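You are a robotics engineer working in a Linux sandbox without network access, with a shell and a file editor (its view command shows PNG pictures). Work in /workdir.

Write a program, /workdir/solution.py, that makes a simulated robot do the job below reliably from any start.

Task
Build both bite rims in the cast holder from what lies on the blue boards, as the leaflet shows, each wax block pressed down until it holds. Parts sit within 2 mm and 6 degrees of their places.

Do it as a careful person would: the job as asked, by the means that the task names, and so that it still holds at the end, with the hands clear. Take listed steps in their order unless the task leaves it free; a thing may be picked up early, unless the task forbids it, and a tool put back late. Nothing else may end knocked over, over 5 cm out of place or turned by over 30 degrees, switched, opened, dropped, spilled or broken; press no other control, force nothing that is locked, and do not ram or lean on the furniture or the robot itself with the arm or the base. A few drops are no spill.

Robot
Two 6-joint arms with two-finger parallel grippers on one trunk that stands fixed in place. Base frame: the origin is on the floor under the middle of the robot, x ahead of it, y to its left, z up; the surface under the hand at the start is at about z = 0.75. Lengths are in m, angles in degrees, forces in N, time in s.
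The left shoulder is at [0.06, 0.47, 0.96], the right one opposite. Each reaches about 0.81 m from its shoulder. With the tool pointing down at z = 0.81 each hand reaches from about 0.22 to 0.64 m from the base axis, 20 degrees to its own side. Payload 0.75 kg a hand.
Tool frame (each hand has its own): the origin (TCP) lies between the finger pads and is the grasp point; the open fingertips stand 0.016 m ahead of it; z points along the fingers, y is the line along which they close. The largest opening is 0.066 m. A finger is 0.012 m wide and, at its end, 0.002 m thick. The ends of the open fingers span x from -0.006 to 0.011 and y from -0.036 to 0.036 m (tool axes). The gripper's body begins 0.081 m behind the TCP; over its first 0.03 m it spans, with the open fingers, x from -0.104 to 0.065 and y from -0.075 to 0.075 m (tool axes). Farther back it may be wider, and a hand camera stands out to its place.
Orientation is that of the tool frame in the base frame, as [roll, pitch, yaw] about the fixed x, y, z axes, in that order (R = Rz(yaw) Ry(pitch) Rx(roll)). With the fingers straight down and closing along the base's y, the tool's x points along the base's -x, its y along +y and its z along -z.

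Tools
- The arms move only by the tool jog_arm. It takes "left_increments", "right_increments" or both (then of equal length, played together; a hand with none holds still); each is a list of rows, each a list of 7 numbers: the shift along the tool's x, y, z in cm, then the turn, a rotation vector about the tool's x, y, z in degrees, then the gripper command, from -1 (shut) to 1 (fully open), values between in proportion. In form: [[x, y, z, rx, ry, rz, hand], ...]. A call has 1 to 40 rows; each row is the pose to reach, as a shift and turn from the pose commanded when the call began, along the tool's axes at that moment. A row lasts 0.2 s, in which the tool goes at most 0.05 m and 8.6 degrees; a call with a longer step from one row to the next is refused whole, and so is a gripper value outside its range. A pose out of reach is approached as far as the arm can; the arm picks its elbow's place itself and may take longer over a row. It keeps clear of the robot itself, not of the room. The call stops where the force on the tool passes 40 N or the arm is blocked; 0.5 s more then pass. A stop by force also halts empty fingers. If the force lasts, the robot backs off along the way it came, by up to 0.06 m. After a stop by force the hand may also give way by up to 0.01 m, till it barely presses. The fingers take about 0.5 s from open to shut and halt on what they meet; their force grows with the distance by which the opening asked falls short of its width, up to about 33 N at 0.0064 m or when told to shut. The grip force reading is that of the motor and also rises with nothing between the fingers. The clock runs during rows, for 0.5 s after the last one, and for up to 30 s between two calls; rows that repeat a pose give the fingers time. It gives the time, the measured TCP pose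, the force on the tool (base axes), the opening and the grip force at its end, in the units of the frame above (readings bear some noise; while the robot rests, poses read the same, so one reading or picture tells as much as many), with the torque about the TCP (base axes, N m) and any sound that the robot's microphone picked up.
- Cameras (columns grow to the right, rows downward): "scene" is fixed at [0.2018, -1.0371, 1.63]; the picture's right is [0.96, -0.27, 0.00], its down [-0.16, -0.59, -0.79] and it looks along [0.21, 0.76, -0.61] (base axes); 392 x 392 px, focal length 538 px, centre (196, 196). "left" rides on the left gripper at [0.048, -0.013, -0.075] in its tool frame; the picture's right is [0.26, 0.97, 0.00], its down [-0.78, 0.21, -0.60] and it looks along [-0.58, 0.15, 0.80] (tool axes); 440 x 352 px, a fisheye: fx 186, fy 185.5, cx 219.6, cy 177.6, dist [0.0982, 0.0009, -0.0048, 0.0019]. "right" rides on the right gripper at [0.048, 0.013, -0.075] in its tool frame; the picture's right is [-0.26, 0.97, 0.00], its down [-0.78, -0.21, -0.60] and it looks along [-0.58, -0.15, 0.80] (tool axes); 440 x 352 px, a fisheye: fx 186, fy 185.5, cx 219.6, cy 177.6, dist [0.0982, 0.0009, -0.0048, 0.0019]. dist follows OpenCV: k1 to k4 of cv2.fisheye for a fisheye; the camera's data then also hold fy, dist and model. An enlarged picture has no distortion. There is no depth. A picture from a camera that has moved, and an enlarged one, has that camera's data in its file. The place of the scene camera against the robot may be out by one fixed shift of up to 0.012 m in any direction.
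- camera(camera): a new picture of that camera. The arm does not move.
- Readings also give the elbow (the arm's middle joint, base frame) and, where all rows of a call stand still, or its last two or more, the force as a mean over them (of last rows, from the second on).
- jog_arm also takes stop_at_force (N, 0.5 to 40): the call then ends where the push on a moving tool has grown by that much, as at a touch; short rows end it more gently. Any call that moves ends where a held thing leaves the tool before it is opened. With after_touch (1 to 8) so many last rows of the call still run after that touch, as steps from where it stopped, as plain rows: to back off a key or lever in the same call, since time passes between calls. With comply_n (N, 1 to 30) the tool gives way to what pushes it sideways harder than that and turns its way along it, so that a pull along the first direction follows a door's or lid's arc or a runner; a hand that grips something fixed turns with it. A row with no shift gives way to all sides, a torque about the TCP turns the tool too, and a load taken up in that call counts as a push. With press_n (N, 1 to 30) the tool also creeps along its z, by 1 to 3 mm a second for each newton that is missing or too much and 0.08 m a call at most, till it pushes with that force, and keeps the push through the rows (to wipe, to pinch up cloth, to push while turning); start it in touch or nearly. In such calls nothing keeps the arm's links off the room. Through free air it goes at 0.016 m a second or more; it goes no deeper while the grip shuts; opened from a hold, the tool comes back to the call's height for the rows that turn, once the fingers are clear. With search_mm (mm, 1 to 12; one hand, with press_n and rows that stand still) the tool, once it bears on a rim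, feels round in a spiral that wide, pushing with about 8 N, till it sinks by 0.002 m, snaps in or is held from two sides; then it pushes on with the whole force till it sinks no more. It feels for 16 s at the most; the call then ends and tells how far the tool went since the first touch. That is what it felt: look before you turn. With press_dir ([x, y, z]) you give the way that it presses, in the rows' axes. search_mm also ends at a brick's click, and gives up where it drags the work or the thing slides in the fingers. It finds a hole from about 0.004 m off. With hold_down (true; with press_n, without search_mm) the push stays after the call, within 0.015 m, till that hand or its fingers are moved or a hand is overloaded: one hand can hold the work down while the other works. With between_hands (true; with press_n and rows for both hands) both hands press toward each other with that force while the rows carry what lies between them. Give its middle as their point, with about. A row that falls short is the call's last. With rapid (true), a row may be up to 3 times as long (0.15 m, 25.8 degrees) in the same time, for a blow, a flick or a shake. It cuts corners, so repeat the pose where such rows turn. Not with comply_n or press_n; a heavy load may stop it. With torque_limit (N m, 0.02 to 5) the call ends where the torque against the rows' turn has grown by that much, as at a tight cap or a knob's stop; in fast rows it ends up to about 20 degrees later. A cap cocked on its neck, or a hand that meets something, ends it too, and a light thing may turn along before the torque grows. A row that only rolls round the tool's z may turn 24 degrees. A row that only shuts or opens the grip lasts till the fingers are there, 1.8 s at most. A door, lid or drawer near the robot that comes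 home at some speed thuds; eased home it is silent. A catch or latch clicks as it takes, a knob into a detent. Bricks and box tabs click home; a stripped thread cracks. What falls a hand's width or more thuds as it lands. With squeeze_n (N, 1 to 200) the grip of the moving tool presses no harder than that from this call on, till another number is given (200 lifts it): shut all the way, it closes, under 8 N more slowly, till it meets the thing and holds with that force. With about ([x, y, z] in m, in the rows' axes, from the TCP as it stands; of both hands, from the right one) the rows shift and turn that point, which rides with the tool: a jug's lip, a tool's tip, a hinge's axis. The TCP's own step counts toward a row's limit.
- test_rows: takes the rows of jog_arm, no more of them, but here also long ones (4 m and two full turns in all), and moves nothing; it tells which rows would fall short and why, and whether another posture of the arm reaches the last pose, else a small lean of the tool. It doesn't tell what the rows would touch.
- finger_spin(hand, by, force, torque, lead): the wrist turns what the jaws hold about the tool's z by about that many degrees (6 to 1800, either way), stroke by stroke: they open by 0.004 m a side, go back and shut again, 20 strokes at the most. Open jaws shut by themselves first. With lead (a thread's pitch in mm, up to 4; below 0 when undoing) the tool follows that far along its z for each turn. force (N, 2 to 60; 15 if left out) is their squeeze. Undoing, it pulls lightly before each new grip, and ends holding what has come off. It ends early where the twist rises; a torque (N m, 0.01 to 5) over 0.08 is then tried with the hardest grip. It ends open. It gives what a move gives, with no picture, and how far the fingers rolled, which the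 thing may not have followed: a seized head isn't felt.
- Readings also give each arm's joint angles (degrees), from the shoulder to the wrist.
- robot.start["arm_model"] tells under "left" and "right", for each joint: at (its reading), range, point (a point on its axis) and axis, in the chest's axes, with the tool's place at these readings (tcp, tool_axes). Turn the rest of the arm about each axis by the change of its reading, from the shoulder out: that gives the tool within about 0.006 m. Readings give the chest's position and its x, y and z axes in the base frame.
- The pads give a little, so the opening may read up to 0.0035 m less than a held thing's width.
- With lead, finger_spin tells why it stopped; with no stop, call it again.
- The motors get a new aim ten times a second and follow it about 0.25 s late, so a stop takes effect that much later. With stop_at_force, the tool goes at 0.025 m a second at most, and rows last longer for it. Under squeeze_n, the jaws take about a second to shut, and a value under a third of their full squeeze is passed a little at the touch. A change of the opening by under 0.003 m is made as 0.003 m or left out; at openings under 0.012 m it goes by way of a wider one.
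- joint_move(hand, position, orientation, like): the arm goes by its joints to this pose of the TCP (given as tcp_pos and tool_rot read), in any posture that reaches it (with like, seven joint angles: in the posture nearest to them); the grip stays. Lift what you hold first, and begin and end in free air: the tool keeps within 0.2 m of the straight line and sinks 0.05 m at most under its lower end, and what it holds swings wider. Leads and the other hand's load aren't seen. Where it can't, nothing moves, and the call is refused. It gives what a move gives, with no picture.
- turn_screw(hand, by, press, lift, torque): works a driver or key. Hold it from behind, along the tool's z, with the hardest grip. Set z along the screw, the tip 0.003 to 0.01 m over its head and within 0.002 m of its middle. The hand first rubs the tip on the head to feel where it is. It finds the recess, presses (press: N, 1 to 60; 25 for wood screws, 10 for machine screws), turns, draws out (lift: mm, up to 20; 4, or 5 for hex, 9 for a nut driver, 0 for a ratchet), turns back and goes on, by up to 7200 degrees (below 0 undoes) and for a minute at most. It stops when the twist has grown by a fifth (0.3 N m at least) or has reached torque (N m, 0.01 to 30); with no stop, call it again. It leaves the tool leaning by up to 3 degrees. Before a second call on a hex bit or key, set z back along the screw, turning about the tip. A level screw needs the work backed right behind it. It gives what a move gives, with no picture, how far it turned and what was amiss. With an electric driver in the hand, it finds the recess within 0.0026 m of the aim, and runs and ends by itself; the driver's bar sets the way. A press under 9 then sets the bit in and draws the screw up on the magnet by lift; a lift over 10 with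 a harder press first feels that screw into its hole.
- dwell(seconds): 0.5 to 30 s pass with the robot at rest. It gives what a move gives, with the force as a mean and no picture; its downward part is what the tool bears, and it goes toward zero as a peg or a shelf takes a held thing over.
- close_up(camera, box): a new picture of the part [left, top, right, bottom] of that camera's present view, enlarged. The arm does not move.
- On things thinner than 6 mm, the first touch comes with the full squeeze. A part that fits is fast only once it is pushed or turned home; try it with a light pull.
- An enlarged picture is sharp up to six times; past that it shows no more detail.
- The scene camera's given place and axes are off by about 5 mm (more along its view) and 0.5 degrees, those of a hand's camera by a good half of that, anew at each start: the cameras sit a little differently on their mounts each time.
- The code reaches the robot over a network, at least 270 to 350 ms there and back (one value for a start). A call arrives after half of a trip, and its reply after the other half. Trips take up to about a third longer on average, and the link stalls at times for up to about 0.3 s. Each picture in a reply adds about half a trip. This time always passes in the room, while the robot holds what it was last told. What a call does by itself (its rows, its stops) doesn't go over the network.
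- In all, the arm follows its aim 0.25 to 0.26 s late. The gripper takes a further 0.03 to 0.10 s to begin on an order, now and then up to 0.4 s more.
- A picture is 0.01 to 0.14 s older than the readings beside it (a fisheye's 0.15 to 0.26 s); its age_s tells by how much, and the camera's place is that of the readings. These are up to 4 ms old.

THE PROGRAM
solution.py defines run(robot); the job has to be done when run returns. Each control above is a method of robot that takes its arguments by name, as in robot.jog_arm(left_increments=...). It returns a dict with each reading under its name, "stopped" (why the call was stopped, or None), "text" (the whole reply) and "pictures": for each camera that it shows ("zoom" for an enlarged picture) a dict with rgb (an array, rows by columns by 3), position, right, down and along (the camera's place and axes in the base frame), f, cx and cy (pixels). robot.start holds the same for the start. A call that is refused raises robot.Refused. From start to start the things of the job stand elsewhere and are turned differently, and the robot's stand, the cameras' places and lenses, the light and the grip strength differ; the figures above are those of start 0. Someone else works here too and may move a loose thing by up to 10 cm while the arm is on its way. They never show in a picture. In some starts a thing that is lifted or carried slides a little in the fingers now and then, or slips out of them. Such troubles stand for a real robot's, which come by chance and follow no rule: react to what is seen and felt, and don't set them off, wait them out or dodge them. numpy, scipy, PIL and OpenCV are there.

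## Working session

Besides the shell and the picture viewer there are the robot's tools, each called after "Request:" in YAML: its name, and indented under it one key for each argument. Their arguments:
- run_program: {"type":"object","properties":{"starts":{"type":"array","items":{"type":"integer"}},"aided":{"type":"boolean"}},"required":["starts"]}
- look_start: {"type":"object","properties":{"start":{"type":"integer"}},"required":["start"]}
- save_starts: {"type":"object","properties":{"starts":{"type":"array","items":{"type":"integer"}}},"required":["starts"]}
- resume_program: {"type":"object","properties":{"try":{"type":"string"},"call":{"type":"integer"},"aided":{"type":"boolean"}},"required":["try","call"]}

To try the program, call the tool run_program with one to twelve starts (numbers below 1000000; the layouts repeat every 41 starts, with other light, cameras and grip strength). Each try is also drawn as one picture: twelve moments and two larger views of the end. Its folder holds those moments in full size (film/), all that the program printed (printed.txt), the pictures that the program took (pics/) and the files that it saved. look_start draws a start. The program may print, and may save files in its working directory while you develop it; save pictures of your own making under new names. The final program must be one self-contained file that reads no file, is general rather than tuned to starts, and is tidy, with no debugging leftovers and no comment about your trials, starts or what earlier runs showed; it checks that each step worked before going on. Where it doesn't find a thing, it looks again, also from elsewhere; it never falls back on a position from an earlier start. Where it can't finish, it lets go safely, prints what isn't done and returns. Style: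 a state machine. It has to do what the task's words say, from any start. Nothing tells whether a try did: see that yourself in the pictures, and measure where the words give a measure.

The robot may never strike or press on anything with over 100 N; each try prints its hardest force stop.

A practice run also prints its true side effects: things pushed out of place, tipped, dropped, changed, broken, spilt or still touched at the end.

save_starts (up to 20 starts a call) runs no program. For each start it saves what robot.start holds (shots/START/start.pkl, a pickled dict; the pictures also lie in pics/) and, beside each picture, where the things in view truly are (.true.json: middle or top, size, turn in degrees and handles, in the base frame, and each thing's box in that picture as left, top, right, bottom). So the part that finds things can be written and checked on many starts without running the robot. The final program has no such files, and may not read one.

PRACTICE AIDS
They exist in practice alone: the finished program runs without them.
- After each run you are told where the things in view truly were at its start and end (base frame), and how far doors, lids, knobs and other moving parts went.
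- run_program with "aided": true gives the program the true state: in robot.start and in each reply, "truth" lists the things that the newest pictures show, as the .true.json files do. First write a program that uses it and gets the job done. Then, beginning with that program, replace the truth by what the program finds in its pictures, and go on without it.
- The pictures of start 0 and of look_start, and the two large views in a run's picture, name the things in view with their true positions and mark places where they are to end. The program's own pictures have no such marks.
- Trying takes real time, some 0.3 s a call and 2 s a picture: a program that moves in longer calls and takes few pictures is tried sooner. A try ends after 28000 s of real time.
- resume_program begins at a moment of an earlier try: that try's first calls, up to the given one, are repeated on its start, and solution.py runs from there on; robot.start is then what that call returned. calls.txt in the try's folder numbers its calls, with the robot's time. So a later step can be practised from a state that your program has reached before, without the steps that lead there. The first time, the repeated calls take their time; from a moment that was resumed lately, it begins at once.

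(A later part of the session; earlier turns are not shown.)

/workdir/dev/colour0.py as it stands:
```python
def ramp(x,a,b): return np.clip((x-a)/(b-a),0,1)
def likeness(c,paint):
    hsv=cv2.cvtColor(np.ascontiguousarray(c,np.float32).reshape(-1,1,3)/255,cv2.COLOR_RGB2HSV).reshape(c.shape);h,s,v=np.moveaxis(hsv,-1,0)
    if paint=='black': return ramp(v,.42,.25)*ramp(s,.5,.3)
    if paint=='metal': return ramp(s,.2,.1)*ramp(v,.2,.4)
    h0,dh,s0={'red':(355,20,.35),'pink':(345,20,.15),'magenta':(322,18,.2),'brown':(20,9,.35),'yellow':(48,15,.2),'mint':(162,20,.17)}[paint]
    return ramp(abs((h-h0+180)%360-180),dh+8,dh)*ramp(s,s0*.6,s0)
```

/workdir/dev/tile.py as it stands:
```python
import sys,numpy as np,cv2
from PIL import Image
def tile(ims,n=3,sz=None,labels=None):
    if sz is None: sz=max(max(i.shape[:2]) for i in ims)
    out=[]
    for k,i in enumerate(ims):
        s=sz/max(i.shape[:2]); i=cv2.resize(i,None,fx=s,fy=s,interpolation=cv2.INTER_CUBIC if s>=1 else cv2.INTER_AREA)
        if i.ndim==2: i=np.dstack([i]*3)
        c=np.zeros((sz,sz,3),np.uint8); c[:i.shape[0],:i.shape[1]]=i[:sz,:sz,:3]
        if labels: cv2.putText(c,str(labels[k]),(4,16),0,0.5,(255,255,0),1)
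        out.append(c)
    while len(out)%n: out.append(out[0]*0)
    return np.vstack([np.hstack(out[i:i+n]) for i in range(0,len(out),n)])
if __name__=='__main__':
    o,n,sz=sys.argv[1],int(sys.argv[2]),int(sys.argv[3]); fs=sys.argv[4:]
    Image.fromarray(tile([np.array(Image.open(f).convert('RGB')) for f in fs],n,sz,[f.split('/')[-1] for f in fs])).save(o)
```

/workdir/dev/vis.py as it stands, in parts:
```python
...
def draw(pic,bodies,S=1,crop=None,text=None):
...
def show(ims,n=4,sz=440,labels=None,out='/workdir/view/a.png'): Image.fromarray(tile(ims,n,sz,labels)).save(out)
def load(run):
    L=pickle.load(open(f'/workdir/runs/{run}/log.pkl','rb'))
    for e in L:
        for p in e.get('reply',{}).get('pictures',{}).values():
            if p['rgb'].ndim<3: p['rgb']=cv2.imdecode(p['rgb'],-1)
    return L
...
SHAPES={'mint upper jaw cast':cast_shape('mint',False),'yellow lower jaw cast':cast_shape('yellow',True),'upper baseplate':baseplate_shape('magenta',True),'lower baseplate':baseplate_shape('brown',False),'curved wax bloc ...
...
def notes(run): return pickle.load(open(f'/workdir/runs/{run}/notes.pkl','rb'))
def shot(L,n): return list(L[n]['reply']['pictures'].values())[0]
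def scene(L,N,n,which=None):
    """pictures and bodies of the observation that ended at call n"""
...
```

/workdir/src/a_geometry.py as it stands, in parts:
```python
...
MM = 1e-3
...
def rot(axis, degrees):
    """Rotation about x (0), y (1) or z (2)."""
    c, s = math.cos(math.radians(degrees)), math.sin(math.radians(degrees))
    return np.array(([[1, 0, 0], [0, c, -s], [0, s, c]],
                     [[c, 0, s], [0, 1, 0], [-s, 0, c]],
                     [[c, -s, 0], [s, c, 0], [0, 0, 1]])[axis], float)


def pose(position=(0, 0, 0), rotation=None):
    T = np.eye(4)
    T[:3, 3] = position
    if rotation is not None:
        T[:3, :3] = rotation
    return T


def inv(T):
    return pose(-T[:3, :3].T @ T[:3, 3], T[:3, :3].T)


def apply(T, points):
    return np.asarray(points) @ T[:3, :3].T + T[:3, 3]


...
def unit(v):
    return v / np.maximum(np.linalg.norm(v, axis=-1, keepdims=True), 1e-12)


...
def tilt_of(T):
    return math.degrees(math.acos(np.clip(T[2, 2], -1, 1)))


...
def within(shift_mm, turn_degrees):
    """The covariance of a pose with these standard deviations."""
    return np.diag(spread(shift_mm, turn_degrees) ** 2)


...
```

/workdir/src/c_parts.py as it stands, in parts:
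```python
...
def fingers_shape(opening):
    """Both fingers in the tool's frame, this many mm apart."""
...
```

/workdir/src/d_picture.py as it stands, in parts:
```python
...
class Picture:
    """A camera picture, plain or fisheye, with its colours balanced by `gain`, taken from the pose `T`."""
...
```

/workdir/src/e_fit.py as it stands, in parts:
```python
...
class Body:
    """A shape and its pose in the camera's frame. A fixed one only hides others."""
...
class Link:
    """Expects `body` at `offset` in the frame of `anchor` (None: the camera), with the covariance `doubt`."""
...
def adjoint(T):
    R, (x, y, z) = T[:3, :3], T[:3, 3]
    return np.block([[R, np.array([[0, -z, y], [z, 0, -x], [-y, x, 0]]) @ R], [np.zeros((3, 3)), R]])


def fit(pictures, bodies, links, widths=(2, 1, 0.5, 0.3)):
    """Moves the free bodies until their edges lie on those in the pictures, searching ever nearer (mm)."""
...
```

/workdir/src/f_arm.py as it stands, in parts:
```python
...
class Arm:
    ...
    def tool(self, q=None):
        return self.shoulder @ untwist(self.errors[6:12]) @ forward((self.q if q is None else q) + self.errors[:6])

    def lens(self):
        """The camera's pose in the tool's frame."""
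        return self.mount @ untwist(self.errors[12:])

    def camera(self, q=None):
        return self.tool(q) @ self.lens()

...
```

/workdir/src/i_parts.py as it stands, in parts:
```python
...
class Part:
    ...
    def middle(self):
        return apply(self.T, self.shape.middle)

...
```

View /workdir/view/a.png

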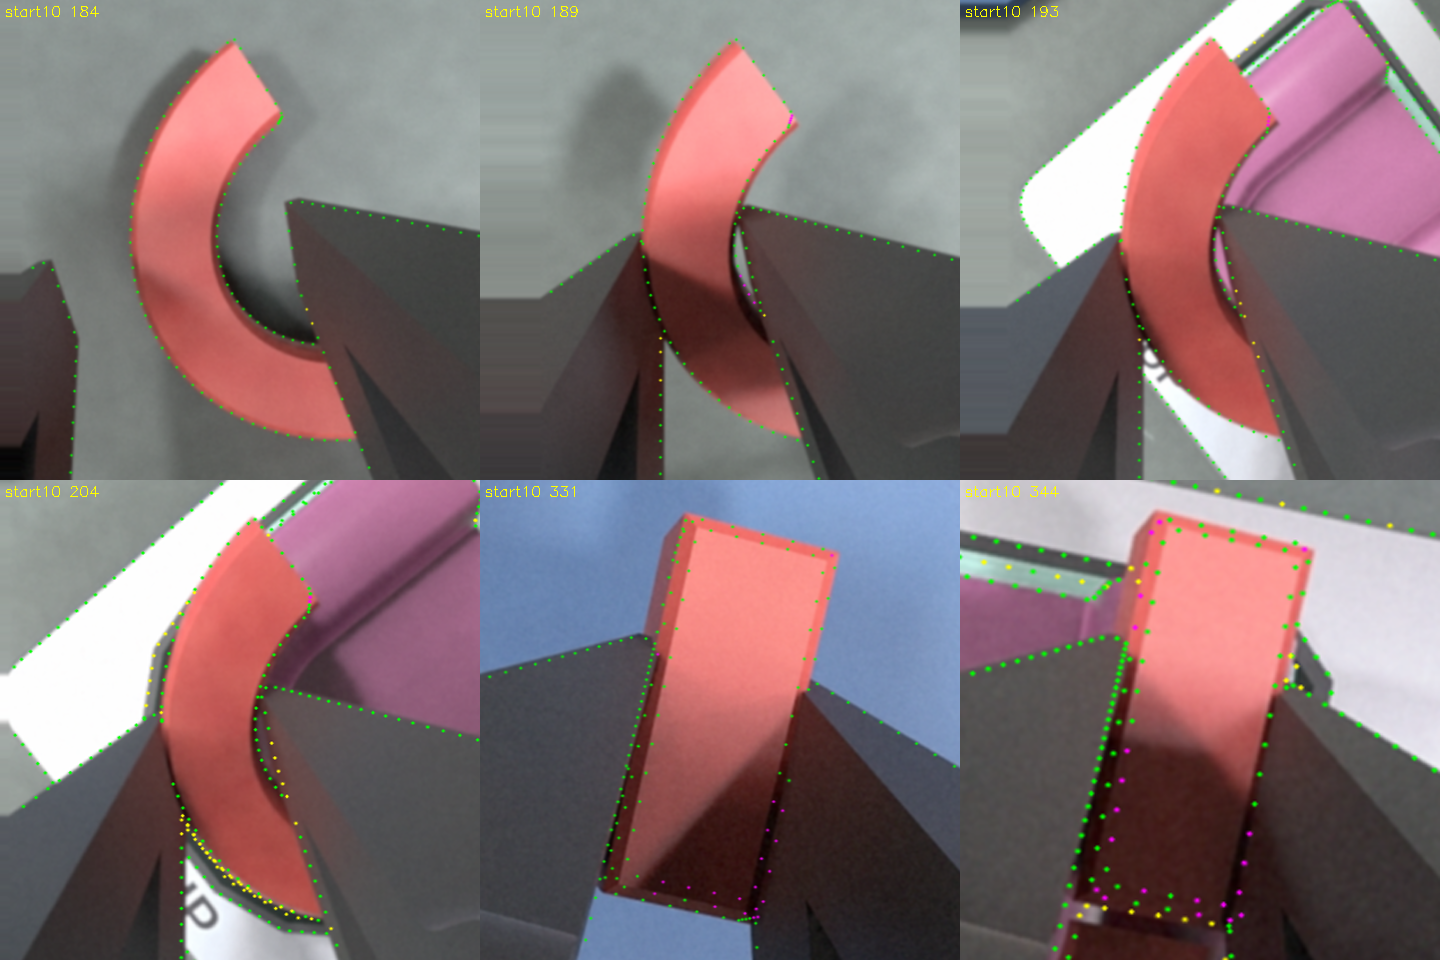

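```bash
cd /workdir/runs; f(){ echo "=== $1"; awk -v a=$2 -v b=$3 '$1>=a && $1<=b' 015_start$1/trace.txt | cut -c1-150; }; f 10 314 344; f 3 545 563; f 5 166 290
```

```text
=== 10
 314  637     obs [ 67  63  79  80] err[ 0.5  3.4  0.5] yaw  0.3 tilt 1.0/0.0 miss [ 0.4  0.0  0.8 -0.4 -1.1  0.7] H err[ 1.8  4.1 -0.5] 
 314  637 done release first red block [ 493.5   56.3  792.8]
 314  637   hold second red block left w 10 lean -33 q [-16.1  31.9 110.8 -60.4  28.0 -79.9]
 317  653     obs [ 77  77  48  61  82] err[-0.6  2.7 -3.5] yaw  0.5 tilt 3.8/0.0
 319  657     obs [ 79] err[-0.8  2.8 -2.0] yaw  0.1 tilt 6.4/0.0
 321  661     settle 2 calls [ 1.0 -1.1  1.0 -1.1 -1.3  0.4]
 328  673     settle 6 calls [-0.0 -0.5  0.2 -1.0  0.2  0.1]
 329  675     grip 0.0 -> 8.8
 331  677     obs [ 75] err[-1.1  3.2 -1.6] yaw  0.4 tilt 10.1/3.0 held [ 0.1  0.7 -0.8 -3.3 -2.8 -2.1]
 334  694     obs [ 61  79  84  76  69] err[ 1.4  2.6 -1.7] yaw  1.9 tilt 2.9/8.0 miss [-1.4  3.1 41.9 -0.7 -2.8  2.9] H err[ 1.5  3.1  0.4] 
 339  703     settle 4 calls [ 1.1 -0.1  0.2 -1.0  1.9  0.1]
 340  703     obs [ 61  82  64  77  72] err[ 1.5  1.8 -1.5] yaw  2.3 tilt 2.2/9.0 miss [ 0.3  0.6 15.0 -2.0 -0.7 -0.6] H err[ 1.8  3.1  0.5] 
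 343  709     settle 2 calls [ 0.3 -0.3  0.9 -0.6  1.2  0.2]
 344  709     obs [ 66  82  65  75  67] err[ 1.2  2.7 -1.9] yaw  2.2 tilt 1.2/9.0 miss [ 0.5  0.4  3.9 -1.0 -0.5  0.5] H err[ 1.4  3.3  0.2] 
=== 3
 546 1387     obs [ 79] err[-3.2 -0.2 -0.6] yaw-22.1 tilt 96.2/90.0
 553 1400     settle 6 calls [ 0.5 -1.0  1.3  0.4 -0.1 -0.4]
 554 1402     grip 0.0 -> 23.0
 556 1404     obs [ 77] err[-3.8 -0.3 -3.1] yaw-71.9 tilt 100.1/90.0 held [-2.4  0.2  2.4 -0.8  4.0  0.2]
 559 1419     obs [ 63  77  76  78  60] err[-1.4 -5.2 -2.4] yaw  2.6 tilt 7.6/11.0 miss [  5.8   2.2  43.3   0.7   7.8   1.5] H err[-1.4  0.6 -0.6] 
 562 1426     settle 2 calls [-0.0 -0.2  0.9  0.6 -0.2  0.1]
 563 1426     obs [ 57  84  70  72  65] err[-1.4 -4.6 -1.6] yaw  2.3 tilt 0.4/18.0 miss [ 0.6  0.3 16.1  0.0 -0.4 -0.1] H err[-1.9  1.4 -0.7] 
=== 5
 166  355     obs [ 58  60  73] err[ 1.3  3.9 -1.5] yaw  0.2 tilt 0.6/1.0 miss [ 0.5 -0.3  9.8  0.6 -0.4  0.2] H err[ 0.6  4.4 -0.5] 
 169  360     press 1 [-6.1, 6.75, 7.11]
 170  362     grip 64.0 -> 64.4
 172  364     obs [ 62  51  76] err[ 1.6  3.8 -0.7] yaw  0.8 tilt 1.7/0.0 miss [ 0.1 -0.7 -0.7  0.3 -1.8 -0.3] H err[ 0.6  4.6 -0.3] 
 172  364 done release upper baseplate [ 588.6   35.0  782.0]
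 172  364   hold curved block left w 10 lean -8 q [ -44.2   54.4   59.0  -10.0   61.2 -127.2]
 175  383     obs [ 84] err[ 0.9  3.7 -1.3] yaw -0.5 tilt 3.8/0.0
 177  387     obs [ 81] err[ 0.8  4.0 -0.8] yaw -0.4 tilt 5.3/0.0
 180  393     settle 2 calls [ 0.3  0.1 -1.4 -0.1  0.3 -0.0]
 181  394     grip 0.0 -> 10.8
 183  396     obs [ 81] err[ 0.7  4.3 -0.8] yaw  0.1 tilt 6.5/6.0 held [ 1.1  1.2 -1.3  0.7  3.7 -8.2]
 183  396   stage [ 398.0  294.5  758.0] 30 0
 186  410     obs [ 72] err[-2.5  2.9 -3.2] yaw  1.4 tilt 1.1/3.0 held [ 0.3  1.2  1.2  1.8  3.5 -9.3]
 189  415     grip 19.0 -> 19.2
 191  417     obs [ 82] err[-2.4  2.7 -3.4] yaw  1.2 tilt 4.5/0.0
 191  417 done set_down curved block [ 404.6  283.7  760.6]
 191  417   hold curved block left w 10 lean -36 q [ -7.0  35.8 106.1 -49.1  56.5 -41.4]
 194  432     obs [ 82] err[-2.1  2.4 -3.2] yaw  1.3 tilt 4.7/0.0
 196  437     obs [ 77] err[-2.2  2.6 -2.8] yaw  1.4 tilt 5.3/0.0
 198  440     grip 0.0 -> 10.4
 200  443     obs [ 75] err[-2.6  1.7 -2.5] yaw  1.1 tilt 7.3/0.0 held [  2.5   0.3   2.9 -10.3   1.9  12.9]
 200  443   stage [ 398.0  294.5  758.0] 30 0
 202  448     obs [ 74] err[-2.0  2.7 -3.4] yaw  0.5 tilt 1.6/7.0 held [  2.2   0.4   3.4 -11.8   1.8  12.4]
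 205  454     grip 19.0 -> 19.6
 207  456     obs [ 85] err[-1.9  3.2 -1.4] yaw  0.2 tilt 1.2/0.0
 207  456 done set_down curved block [ 406.1  284.2  762.6]
 207  456   hold curved block left w 10 lean -39 q [ -5.7  36.3 106.0 -51.6  58.2 -38.1]
 209  461     obs [ 81] err[-2.4  2.3 -3.4] yaw  0.6 tilt 4.4/0.0
 209  461   hold curved block left w 10 lean -36 q [ -7.0  35.5 106.7 -49.8  55.7 -40.8]
 211  465     obs [ 82] err[-2.2  2.5 -3.5] yaw  0.9 tilt 6.0/0.0
 213  469     obs [ 77] err[-2.3  2.3 -2.8] yaw  0.9 tilt 6.3/0.0
 215  473     grip 0.0 -> 10.4
 217  475     obs [ 74] err[-2.3  2.4 -3.1] yaw  1.4 tilt 8.3/1.0 held [  1.8   0.2   2.9 -11.0   1.9  11.3]
 217  475   stage [ 398.0  294.5  758.0] 30 0
 219  481     obs [ 73] err[-2.5  2.6 -3.3] yaw  0.4 tilt 1.7/8.0 held [  1.8   0.3   2.9 -11.7   0.5  11.4]
 222  486     grip 19.0 -> 19.6
 224  489     obs [ 85] err[-2.3  2.6 -1.6] yaw  0.5 tilt 1.4/0.0
 224  489 done set_down curved block [ 405.7  284.6  762.4]
 224  489   hold curved block left w 10 lean -39 q [ -5.9  36.1 106.0 -51.0  58.0 -39.3]
 226  493     obs [ 81] err[-2.5  1.9 -3.4] yaw  1.0 tilt 4.9/0.0
 226  493   hold curved block left w 10 lean -37 q [ -6.7  35.6 106.9 -50.4  55.8 -40.3]
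 228  497     obs [ 82] err[-2.6  1.9 -3.2] yaw  1.0 tilt 5.8/0.0
 230  501     obs [ 77] err[-2.9  2.2 -3.1] yaw  1.1 tilt 5.9/0.0
 234  508     settle 3 calls [ 0.8 -0.5  1.3  0.5  0.5 -0.1]
 235  509     grip 0.0 -> 10.4
 237  512     obs [ 60] err[ 0.6  3.0 -3.1] yaw 16.7 tilt 6.1/1.0 held [-2.0 -0.5  0.4 -0.2  0.2  0.5]
 239  519     obs [ 65  75  75] err[ 0.7  3.5 -3.2] yaw  0.8 tilt 4.8/6.0 miss [ -3.0   2.1  40.8   4.7   0.9 -16.5] H err[ 0.7  4.1  0.1] 
 250  538     settle 10 calls [-1.9 -0.2 -1.3  0.6  0.3 -4.3]
 251  538     obs [ 59  61  76] err[ 1.2  3.1 -1.9] yaw  0.0 tilt 0.8/5.0 miss [ 0.1  1.7  0.9  0.6 -0.4 -4.3] H err[ 1.4  3.7  0.1] 
 262  556     settle 10 calls [-2.2  1.0 -0.5  2.4 -0.3 -5.3]
 263  556     obs [ 64  62  76] err[ 0.7  3.9 -2.9] yaw  0.0 tilt 2.3/7.0 miss [ 0.1  1.7  2.1 -0.1 -2.4 -6.0] H err[ 0.5  4.1 -0.1] 
 274  575     settle 10 calls [-1.8  0.9 -0.3  1.7 -0.8 -6.0]
 275  575     obs [ 63  57  76] err[ 0.6  3.5 -2.5] yaw  0.1 tilt 1.4/5.0 miss [ 0.6  1.8  2.8 -0.8 -1.3 -6.0] H err[ 0.4  4.2 -0.4] 
 286  594     settle 10 calls [-1.5  0.7 -0.6  1.7 -0.4 -6.0]
 287  594     obs [ 61  59  76] err[ 0.8  4.4 -3.2] yaw  0.1 tilt 1.4/6.0 miss [ 0.7  1.9  2.0 -0.3 -1.5 -5.6] H err[ 0.6  4.3 -0.3] 
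 287  594   XX align the curved block cannot be brought over its place  
 288  596 done recover curved block [ 596.8   34.4  794.8]
 288  596   stage [ 398.0  294.5  758.0] 30 0
 290  604     obs [ 75] err[-1.9  2.3 -3.1] yaw  0.9 tilt 2.5/4.0 held [  1.8   0.3   3.1 -12.5   0.8  11.7]
```

```bash
cd /workdir/runs; for s in 0 1 2 3 4 5 7 8 10 14 16; do awk -v s=$s '/  hold /{h=$0} /grip 0.0/{g=$NF} /obs.*held/{if(g!=""){split(h,a," q"); sub(/^ *[0-9]+ +[0-9]+ +hold /,"",a[1]); o=$0; sub(/.*tilt/,"tilt",o); print s,$1,a[1],"g",g,o; g=""}}' 015_start$s/trace.txt; done | grep -E "curved|w 1[05] " | tr -s ' ' | sort -k3,3 -s | cut -c1-140
```

```text
0 166 curved block right w 10 lean -23 g 11.7 tilt 1.9/0.0 held [-0.8 -1.3 -1.1 -0.6 0.0 6.4]
1 221 curved block left w 10 lean -18 g 10.8 tilt 5.5/3.0 held [-2.1 -1.1 1.4 1.9 11.5 1.6]
1 290 curved block left w 10 lean -34 g 9.5 tilt 8.4/2.0 held [-3.5 -0.3 4.6 -5.1 2.5 10.1]
2 165 curved block left w 10 lean -15 g 11.5 tilt 1.9/0.0 held [-1.2 -1.1 0.7 -2.4 0.3 3.7]
3 171 curved block right w 10 lean -23 g 11.8 tilt 3.3/2.0 held [-2.3 -1.7 -2.8 1.8 -0.6 1.2]
4 202 curved block left w 10 lean -10 g 10.9 tilt 2.2/2.0 held [-0.9 1.2 -0.0 -0.0 1.7 -1.6]
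4 239 curved block right w 10 lean -26 g 11.6 tilt 3.5/1.0 held [-1.7 1.0 1.8 4.6 2.4 -3.7]
5 183 curved block left w 10 lean -8 g 10.8 tilt 6.5/6.0 held [ 1.1 1.2 -1.3 0.7 3.7 -8.2]
5 200 curved block left w 10 lean -36 g 10.4 tilt 7.3/0.0 held [ 2.5 0.3 2.9 -10.3 1.9 12.9]
5 217 curved block left w 10 lean -36 g 10.4 tilt 8.3/1.0 held [ 1.8 0.2 2.9 -11.0 1.9 11.3]
5 237 curved block left w 10 lean -37 g 10.4 tilt 6.1/1.0 held [-2.0 -0.5 0.4 -0.2 0.2 0.5]
8 167 curved block left w 10 lean -8 g 11.5 tilt 0.5/1.0 held [-1.0 1.5 -1.4 -0.3 -0.8 -3.6]
10 189 curved block right w 10 lean -24 g 11.8 tilt 2.3/14.0 held [-3.8 -0.9 0.9 1.7 -2.5 -4.1]
10 260 curved block right w 10 lean -25 g 11.5 tilt 1.5/1.0 held [-1.4 -1.8 -1.7 -0.4 2.1 5.2]
14 296 curved block left w 10 lean -31 g 11.8 tilt 3.2/6.0 held [-2.5 -1.4 0.0 -4.4 3.2 3.2]
16 171 curved block left w 10 lean 15 g 10.1 tilt 14.6/15.0 held [-0.1 -0.7 0.8 -1.7 -0.2 -1.1]
0 192 first red block right w 10 lean -9 g 8.7 tilt 0.6/0.0 held [ 0.3 0.1 0.8 -0.2 0.1 -0.1]
2 324 first red block left w 10 lean -8 g 8.7 tilt 0.4/0.0 held [-0.7 0.0 0.5 -0.1 0.3 -0.1]
3 198 first red block left w 10 lean -31 g 8.8 tilt 1.3/0.0 held [ 0.2 -0.0 -0.9 0.3 0.1 -0.2]
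4 268 first red block left w 10 lean -7 g 8.8 tilt 1.4/0.0 held [ 0.6 0.3 -0.1 -1.3 0.2 -0.8]
4 285 first red block right w 10 lean -8 g 9.0 tilt 1.4/0.0 held [-0.6 0.1 -0.7 -1.2 -1.0 -0.3]
8 191 first red block left w 10 lean -8 g 8.8 tilt 0.7/0.0 held [ 0.7 0.0 0.2 -0.3 0.2 -0.2]
10 297 first red block left w 10 lean -16 g 9.0 tilt 0.6/0.0 held [-0.1 -0.1 0.0 1.5 3.3 0.2]
10 484 first pink block right w 10 lean -22 g 8.8 tilt 2.1/0.0 held [-0.5 0.1 0.6 -0.1 0.8 -0.3]
16 194 first red block left w 10 lean -7 g 8.7 tilt 6.7/0.0 held [-0.3 -0.1 0.7 0.6 1.2 0.4]
0 221 second red block left w 10 lean -31 g 9.0 tilt 10.4/4.0 held [-1.0 0.7 0.4 -3.3 -4.2 -2.2]
2 422 second red block left w 10 lean -2 g 8.7 tilt 0.3/0.0 held [ 0.1 0.1 0.8 -0.8 0.3 0.1]
4 307 second red block right w 10 lean -16 g 8.8 tilt 0.9/0.0 held [-0.2 0.0 -0.7 0.0 -0.6 0.8]
8 216 second red block left w 10 lean -17 g 9.0 tilt 6.8/0.0 held [ 1.1 0.7 0.4 -3.6 2.4 -1.5]
10 331 second red block left w 10 lean -33 g 8.8 tilt 10.1/3.0 held [ 0.1 0.7 -0.8 -3.3 -2.8 -2.1]
10 408 second red block right w 10 lean -29 g 8.8 tilt 1.6/0.0 held [ 0.4 -0.0 -0.9 -0.2 0.4 0.1]
10 525 second pink block right w 10 lean -17 g 8.8 tilt 0.4/180.0 held [ 0.2 0.0 0.2 0.1 0.7 0.5]
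10 584 second pink block right w 10 lean -16 g 8.8 tilt 0.3/179.0 held [ 0.3 -0.0 0.1 0.2 1.0 0.2]
10 648 second pink block right w 10 lean -18 g 8.8 tilt 0.6/179.0 held [-0.3 0.0 -0.1 0.3 -1.3 0.2]
16 372 second red block left w 10 lean -15 g 9.0 tilt 6.6/177.0 held [ 1.5 0.4 -0.1 -1.6 3.3 -1.5]
16 438 second red block left w 10 lean -15 g 8.7 tilt 0.6/180.0 held [ 0.3 -0.0 0.4 -0.1 0.2 0.0]
16 515 second red block left w 10 lean -15 g 8.7 tilt 0.7/180.0 held [-0.1 -0.1 -0.4 -0.2 0.2 0.1]
2 142 upper baseplate left w 15 lean -4 g 14.6 tilt 6.7/0.0 held [-0.9 -0.2 -0.2 0.5 0.8 -4.3]
14 172 upper baseplate left w 15 lean -27 g 14.9 tilt 5.1/1.0 held [-0.1 -0.1 -2.1 -2.0 2.5 1.8]
```

```bash
cd /workdir/dev; cat > slips.py <<'E'
from vis import *
TN={'mint cast':'mint upper jaw cast','yellow cast':'yellow lower jaw cast','curved block':'curved wax block'}
def truth_of(L,n,p):
    name=TN.get(p.name) or ('straight %s wax block'%p.name.split()[1] if p.symmetric else p.name)
    c=[t for t in L[n]['reply'].get('truth') or [] if t['name']==name]
    return min(c,key=lambda t:np.linalg.norm(np.array(t['centre'])-p.middle())) if c else None
if __name__=='__main__':
  np.set_printoptions(precision=1,suppress=True,linewidth=220,sign=' ',floatmode='fixed')
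  for s in (1,2,3,4,5,7,10,14,16):
    run=f'015_start{s}';L=load(run);N=notes(run);last=None;cnt=0
    for note in N:
        if note['held'] is None: last=None;continue
        n=note['n']
        if last and any(e['call']=='jog_arm' and list(e['kw'].values())[0][-1][-1]>-.99 for e in L[last[0]:n]): last=None
        a,pics,P,_=scene(L,N,n);p=P[note['part']+1];t=truth_of(L,n,p)
        if not t: continue
        rel=apply(inv(a.tool()),t['centre'])*1e3;cnt+=1
        if last and np.linalg.norm(rel-last[1])>2.6: print(s,last[0],n,p.name,rel-last[1],'tilt',t['tilt'],'%.0f'%tilt_of(p.T))
        last=(n,rel)
    print(s,'n',cnt)
E
python slips.py
```

```text
1 133 136 mint cast [-2.4  4.1 -1.3] tilt 1 3
1 188 191 upper baseplate [-1.1  3.6 -1.6] tilt 1 1
1 221 224 curved block [ 1.3  3.8  0.6] tilt 3 4
1 n 17
2 324 327 first red block [ 3.3 -0.3  0.1] tilt 1 1
2 422 425 second red block [ 4.2 -0.4  0.2] tilt 1 2
2 n 29
3 112 115 mint cast [ 0.2 -4.3  2.5] tilt 3 4
3 137 140 upper baseplate [ 4.9  1.0  3.2] tilt 2 1
3 198 201 first red block [ 3.5  1.7  0.1] tilt 1 1
3 235 238 second red block [-3.2 -2.0 -1.2] tilt 91 89
3 251 253 second red block [-2.6  3.4  5.5] tilt 168 12
3 271 273 second red block [-2.1  2.0  1.5] tilt 91 86
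3 289 291 second red block [-2.3  3.0  2.0] tilt 7 6
3 312 314 second red block [-1.1  2.9  2.2] tilt 89 85
3 337 339 second red block [-2.7  2.5  3.3] tilt 168 11
3 358 360 second red block [-1.0  2.5  2.1] tilt 90 86
3 385 387 second red block [-3.2  2.7  3.7] tilt 7 7
3 407 409 second red block [-0.9  3.4  2.8] tilt 90 86
3 425 427 second red block [-1.6  2.1  3.0] tilt 172 8
3 447 449 second red block [-1.4  2.5  2.1] tilt 90 86
3 469 471 second red block [-3.1  3.9  2.0] tilt 11 11
3 491 493 second red block [-1.8  2.6  2.5] tilt 90 86
3 513 515 second red block [-2.3  3.0  2.7] tilt 169 10
3 535 537 second red block [-1.5  1.8  1.7] tilt 91 85
3 556 559 second red block [-3.7  5.2  1.9] tilt 11 8
3 n 55
4 127 129 mint cast [ 1.6  2.7  0.6] tilt 0 1
4 142 144 mint cast [ 1.8 -0.7  1.8] tilt 7 7
4 160 162 upper baseplate [ 2.8  0.3  0.4] tilt 1 2
4 202 204 curved block [ 2.0  3.1  0.4] tilt 4 3
4 268 270 first red block [ 3.0  1.0  0.4] tilt 1 1
4 333 336 yellow cast [ 2.3  3.7  0.4] tilt 1 1
4 387 389 lower baseplate [-2.9 -0.5  0.7] tilt 2 2
4 479 482 first pink block [ 2.8  2.1  0.4] tilt 2 180
4 498 500 first pink block [-2.0  1.7 -2.5] tilt 91 91
4 561 563 first pink block [ 2.6  3.3 -1.2] tilt 2 1
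4 691 693 second pink block [ 0.1 -4.6  1.0] tilt 180 2
4 713 722 second pink block [ 0.1  2.7  0.1] tilt 179 0
4 738 741 second pink block [ 2.2  3.4  1.6] tilt 178 4
4 n 64
5 98 100 mint cast [-2.4  5.2 -0.3] tilt 3 3
5 117 120 mint cast [-3.5  5.3 -1.6] tilt 4 4
5 140 143 upper baseplate [-7.0  0.6  2.8] tilt 5 5
5 158 161 upper baseplate [-1.9  5.3 -2.6] tilt 2 1
5 183 186 curved block [-3.9  2.9 -0.6] tilt 3 1
5 237 239 curved block [ 1.0  5.3 -0.9] tilt 6 5
5 287 290 curved block [-0.5 -5.6  0.5] tilt 4 3
5 n 23
7 178 181 upper baseplate [-2.8  1.5 -0.7] tilt 0 1
7 n 7
10 126 129 mint cast [-2.6  3.1 -1.5] tilt 2 1
10 150 153 upper baseplate [ 0.4  6.1  0.0] tilt 4 1
10 189 193 curved block [-1.0 -2.9 -0.7] tilt 17 5
10 222 231 curved block [ 2.8 -3.3  1.3] tilt 17 1
10 260 262 curved block [-4.5  2.3 -2.8] tilt 2 3
10 331 334 second red block [-4.0  2.3 -2.6] tilt 8 3
10 435 437 yellow cast [-0.8 -3.2  0.6] tilt 0 1
10 458 461 lower baseplate [ 1.2  5.0 -0.1] tilt 0 0
10 507 509 second pink block [-1.5 -2.1  1.6] tilt 175 3
10 525 527 second pink block [-3.5  5.4 -1.8] tilt 180 0
10 556 566 second pink block [-1.3 -5.9  0.3] tilt 178 2
10 584 587 second pink block [ 1.2  5.9  0.2] tilt 179 0
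10 620 630 second pink block [-1.1 -5.7 -0.9] tilt 179 1
10 648 651 second pink block [ 0.6  5.4  1.3] tilt 179 1
10 n 73
14 105 108 mint cast [-4.3  5.4 -1.5] tilt 1 1
14 126 128 mint cast [-2.5  0.6  3.5] tilt 5 4
14 172 175 upper baseplate [ 2.4  5.2  0.0] tilt 6 4
14 n 12
16 147 150 upper baseplate [-3.6 -2.2 -1.0] tilt 1 0
16 171 173 curved block [ 2.4 -3.0 -0.9] tilt 0 1
16 194 196 first red block [-4.4  2.0 -0.1] tilt 6 5
16 222 225 second red block [-0.4 -2.4 -1.8] tilt 89 87
16 295 297 second red block [ 0.6  2.8  1.5] tilt 11 6
16 314 317 second red block [-0.8 -3.4 -1.0] tilt 89 86
16 372 374 second red block [-4.1  0.3 -2.1] tilt 177 2
16 414 423 second red block [ 3.4 -2.2  0.4] tilt 179 1
16 438 440 second red block [-3.7  2.8 -0.7] tilt 179 0
16 490 499 second red block [ 3.3 -0.5  1.7] tilt 179 2
16 515 517 second red block [-3.4  2.5 -1.2] tilt 180 1
16 n 61
```

```bash
cd /workdir/runs; f(){ echo "=== $1"; awk -v a=$2 -v b=$3 '$1>=a && $1<=b' 015_start$1/trace.txt | cut -c1-150; }; f 4 400 464; f 2 228 272;  f 5 320 336
```

```text
=== 4
 400  912     grip 64.0 -> 63.9
 402  915     obs [ 70  59  57] err[-1.2  3.2 -0.6] yaw  0.7 tilt 1.5/0.0 miss [-0.6 -0.1 -2.0  0.8  1.5  0.5] H err[-1.5  3.0  1.1] 
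 402  915 done release lower baseplate [588.6 -78.7 783.4]
 402  915   hold first pink block right w 29 lean -30 q [ 27.8  37.4  99.2 -46.8  34.3 -88.0]
 405  931     obs [ 79  70  47  50  79] err[ 0.6  2.6 -2.5] yaw-71.8 tilt 171.0/0.0
 405  931   hold first pink block right w 29 lean -11 q [  22.3   43.0   82.8  -15.7   50.3 -121.3]
 407  937     obs [ 75  75  46  47  68] err[ 0.1  2.7 -1.1] yaw 80.6 tilt 167.4/0.0
 407  937   hold first pink block right w 29 lean 42 q [ 32.3  41.5  98.8 -67.1  41.7 107.5]
 410  950     obs [ 84  78  84  72  78] err[-0.1  2.8  0.3] yaw -1.7 tilt 93.6/0.0
 411  954    !! stopped in row 12 (right hand): the force on the tool passed its limit at 40 N (the readings are from after the stop); the commanded p
 411  954   XX grasp the right arm was stopped: stopped in row 12 (right hand): the force on the tool passed its limit at 40 N (the readings are from 
 413  957 done recover first pink block [ 549.9 -320.2  756.3]
 416  964 done search first pink block [ 549.6 -321.6  757.4]
 416  964   hold first pink block right w 10 lean -32 q [ 25.6  67.4  38.5 -21.1  96.9 -38.6]
 418  972     obs [ 81  75  47  49  81] err[ 0.0  1.0  1.7] yaw 44.1 tilt 179.3/0.0
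 418  972   hold first pink block right w 29 lean 27 q [  10.3   63.9   43.0   15.8   93.6 -147.3]
 420  980     obs [ 55  55  50  58  53] err[-0.1  1.2 -0.2] yaw  4.0 tilt 172.5/0.0
 420  980   hold first pink block right w 29 lean -29 q [  9.7  67.2  37.8  16.7  96.4  33.5]
 422  991     obs [ 77  77  43  42  72] err[-1.0  0.9 -4.3] yaw-36.6 tilt 174.1/0.0
 423  994    !! stopped in row 7 (right hand): the force on the tool passed its limit at 40 N (the readings are from after the stop); the commanded po
 423  994   XX grasp the right arm was stopped: stopped in row 7 (right hand): the force on the tool passed its limit at 40 N (the readings are from a
 425  998 done recover first pink block [ 551.0 -321.1  751.7]
 429 1003 done search first pink block [ 549.8 -321.3  757.5]
 429 1003   hold first pink block right w 10 lean -32 q [ 25.7  67.4  38.4 -21.1  97.0 -38.6]
 431 1012     obs [ 81  75  50  47  81] err[-0.4  0.9  1.9] yaw 26.2 tilt 179.3/0.0
 431 1012   hold first pink block right w 29 lean -37 q [ 28.9  37.7 103.3 -64.7  30.9 -72.6]
 433 1021     obs [ 80  80  47  49  75] err[-1.0  1.9  1.5] yaw 80.0 tilt 179.3/0.0
 435 1026     obs [ 82] err[-1.6  2.6  1.1] yaw-13.5 tilt 179.5/0.0
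 446 1046     settle 10 calls [ 2.9  2.6  5.0 -0.0 -0.1  1.3]
 447 1048     grip 0.0 -> 0.0
 447 1048   XX grasp the fingers have not closed on the first pink block  
 448 1049     grip 38.0 -> 38.1
 450 1054 done recover first pink block [ 550.4 -319.4  757.1]
 453 1061 done search first pink block [ 556.7 -334.1  756.6]
 453 1061   hold first pink block right w 29 lean -26 q [  20.8   35.2  102.8  -35.2   21.2 -119.4]
 456 1075     obs [ 79  69  51  42  79] err[ 0.2  3.0 -2.7] yaw 88.9 tilt 174.1/0.0
 456 1075   hold first pink block right w 29 lean -8 q [  18.8   42.3   83.7  -10.3   47.7 -145.2]
 458 1081     obs [ 65  65  48  48  64] err[-2.0  2.6 -2.0] yaw 76.8 tilt 166.4/0.0
 458 1081   hold first pink block right w 29 lean 41 q [ 27.5  37.7 107.1 -83.3  28.6 107.6]
 461 1094     obs [ 64  57  54  64  57] err[-0.6  3.0  0.6] yaw -0.7 tilt 92.9/0.0
 462 1098    !! stopped in row 11 (right hand): the force on the tool passed its limit at 41 N (the readings are from after the stop); the commanded p
 462 1098   XX grasp the right arm was stopped: stopped in row 11 (right hand): the force on the tool passed its limit at 41 N (the readings are from 
 464 1101 done recover first pink block [ 557.4 -332.0  756.6]
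=== 2
 229  498     obs [ 74] err[-1.5 -1.5 -0.7] yaw 56.5 tilt 178.1/0.0 held [-1.0  0.4 -0.5  0.9 -1.3  1.2]
 229  498   stage [ 311.9  386.7  763.0] 60 90
 232  515     obs [ 63] err[-1.3 -1.8 -2.1] yaw-65.3 tilt 87.6/89.0 held [-0.4 -0.0 -0.6  0.5  1.0  0.6]
 235  520     grip 33.0 -> 32.8
 237  523     obs [ 78] err[-1.0 -1.6 -2.6] yaw-52.2 tilt 86.2/90.0
 237  523 done set_down first red block [ 309.0  381.4  760.4]
 237  523   hold first red block left w 24 lean -38 q [-48.1  22.6 139.4  54.6  46.6  19.2]
 240  535     obs [ 77  77  69  77  78] err[ 1.9  1.2 -3.9] yaw-60.4 tilt 97.0/90.0
 240  535   hold first red block left w 24 lean -41 q [-47.2  26.2 134.2  48.4  52.4  29.9]
 242  540     obs [ 78  78  70  78  77] err[ 1.3  1.3 -3.0] yaw-65.0 tilt 97.4/90.0
 242  540   hold first red block left w 24 lean 56 q [ -53.2   36.3  127.9   50.3   67.8 -154.5]
 244  550     obs [ 68  61  54  56  68] err[ 1.9  2.5 -1.0] yaw-52.7 tilt 91.2/90.0
 245  553    !! stopped in row 8 (left hand): the force on the tool passed its limit at 54 N (the readings are from after the stop); the commanded pos
 245  553   XX grasp the left arm was stopped: stopped in row 8 (left hand): the force on the tool passed its limit at 54 N (the readings are from aft
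 247  556 done recover first red block [ 311.9  385.5  762.0]
 250  564 done search first red block [ 310.6  382.9  761.6]
 250  564   hold first red block left w 10 lean 0 q [ -8.7  15.3 135.3 -22.4  36.6  40.4]
 252  569     obs [ 81  69  76  81  78] err[ 1.5 -1.9 -5.4] yaw-69.2 tilt 99.5/90.0
 252  569   hold first red block left w 24 lean -19 q [  0.9  15.7 141.1 -48.9  33.1 -16.1]
 254  577     obs [ 77  77  69  75  74] err[ 0.1 -0.7 -4.0] yaw-70.3 tilt 92.7/90.0
 254  577   hold first red block left w 24 lean -36 q [ 10.5  25.4 132.9 -49.7  51.9  -4.7]
 256  583     obs [ 78  78  69  77  78] err[-0.4 -1.9 -3.4] yaw-70.6 tilt 96.0/90.0
 258  586     obs [ 76] err[-0.1 -2.9 -3.4] yaw-72.5 tilt 100.4/90.0
 259  588     settle 1 calls [ 2.0 -0.4 -0.5  0.3 -0.2  0.2]
 270  606     settle 10 calls [ 2.5 -3.5  7.5 -1.0  1.4  1.6]
 271  608     grip 0.0 -> 0.0
 271  608   XX grasp the fingers have not closed on the first red block  
 272  610     grip 33.0 -> 33.0
=== 5
 330  672     settle 10 calls [10.3  6.6  4.5  0.4  0.2 -1.8]
 331  674     grip 0.0 -> 8.8
 333  676   XX observe the curved block is not where it was expected [ 5.8] err[-12.2  -7.2  -8.3] yaw 43.5 tilt 6.7/2.0
 334  678 done recover curved block [ 427.8  304.8  792.7]
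 336  685   XX observe the curved block is not where it was expected [ 56.5  36.9  10.9] err[  2.9  -8.8 -10.4] yaw 41.5 tilt 0.9/9.0
```

```bash
cd /workdir/dev; cat > data.py <<'E'
"""Collects every observation of the runs into one file."""
from slips import *
out=[]
for run in sys.argv[2:]:
    L=load(run);N=notes(run)
    for note in N:
        n=note['n'];a,pics,P,_=scene(L,N,n);p=P[note['part']+1];t=truth_of(L,n,p)
        H=[x for x in L[n]['reply'].get('truth') or [] if x['name']=='twin cast holder']
        if t: out.append(dict(run=run,n=n,note=note,shot=shot(L,n),gain=a.gain,camera=a.camera(),tool=a.tool(),lens=a.lens(),width=a.width,truth=t,all=L[n]['reply']['truth']))
pickle.dump(out,open(sys.argv[1],'wb'));print(len(out))
print({d['truth']['name']:d['truth']['size'] for d in out})
E
python data.py /tmp/obs.pkl 015_start{1,2,3,4,5,7,10,14,16}; ls -la /tmp/obs.pkl; python - <<'E'
from vis import *
for k,s in SHAPES.items(): print(k,(s.high-s.low)*1e3,s.low*1e3)
E
```

```text
778
{'mint upper jaw cast': [0.058, 0.057, 0.023], 'upper baseplate': [0.056, 0.055, 0.01], 'curved wax block': [0.049, 0.026, 0.012], 'straight red wax block': [0.01, 0.024, 0.012], 'yellow lower jaw cast': [0.058, 0.057, 0.032], 'lower baseplate': [0.056, 0.045, 0.01], 'straight pink wax block': [0.01, 0.029, 0.012]}
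-rw-r--r-- 1 agent agent 456054522 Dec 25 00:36 /tmp/obs.pkl
mint upper jaw cast [58.  57.  22.8] [-29. -28.   0.]
yellow lower jaw cast [58. 57. 32.] [-29. -28.   0.]
upper baseplate [56.  54.8  9.6] [-28.  -28.7   0. ]
lower baseplate [56.   45.71  9.6 ] [-28.   -19.61   0.  ]
curved wax block [49.4 25.9 12. ] [-24.7 -25.4   0. ]
straight red wax block [10. 24. 12.] [ -5. -12.   0.]
straight pink wax block [10. 29. 12.] [ -5.  -14.5   0. ]
```

```bash
cd /workdir/dev; cat > shapefit.py <<'E'
from vis import *
D=pickle.load(open('/tmp/obs.pkl','rb'))
def prep(d):
    pic=Picture(d['shot'],d['gain'],d['camera']);f=Body(fingers_shape(round(d['width']/MM)),inv(d['lens']),fixed=True)
    return pic,f
def level_pose(d,shape):
    T=d['note']['T'][d['note']['part']+1];t=d['truth'];m=apply(T,shape.middle)
    R=rot(2,t['yaw'])
    if 'straight' in t['name']: R=rot(2,math.degrees(math.atan2(T[1,1],T[0,1]))-90)@rot(1,90 if 45<t['tilt']<135 else 0)
    return pose([m[0],m[1],t['centre'][2]],R)@pose(-shape.middle)
def lying(name,tilts=(0,90,180)):
    return [d for d in D if d['truth']['name']==name and d['truth']['tilt'] in tilts and d['note']['held'] is None and not d['note']['at_holder']]
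def room_doubt(T,shape,shift,turn):
    """covariance, in the part's frame, of a spread given in the room's axes about the part's middle"""
    A=adjoint(inv(T)@pose(apply(T,shape.middle)));return A@within(shift,turn)@A.T
def lfit(d,shape,sz=1.,st=.4,widths=(2,1,.5,.3,.3),P=None):
    pic,f=P or prep(d);T=level_pose(d,shape);b=Body(shape,inv(pic.T)@T)
    o=fit([pic],[b,f],[Link(None,b,b.T,room_doubt(T,shape,[4,4,sz],[st,st,6]))],widths)
    return pic,f,b,o
if __name__=='__main__':
    name=sys.argv[1];ds=lying(name);print(len(ds));ims=[];lab=[]
    def obl(d): 
        T=level_pose(d,SHAPES[name]);return math.degrees(math.acos(unit(d['camera'][:3,3]-T[:3,3])[2]))
    ds.sort(key=obl);ds=[ds[int(i)] for i in np.linspace(0,len(ds)-1,6)]
    for d in ds:
        pic,f,b,o=lfit(d,SHAPES[name],.3,.2);ims.append(draw(pic,[b,f],2,crop=True));lab.append('%s %d obl %.0f %.2f'%(d['run'][4:],d['n'],obl(d),b.score))
    show(ims,3,600,lab)
E
python shapefit.py 'curved wax block'
```

```text
92
```

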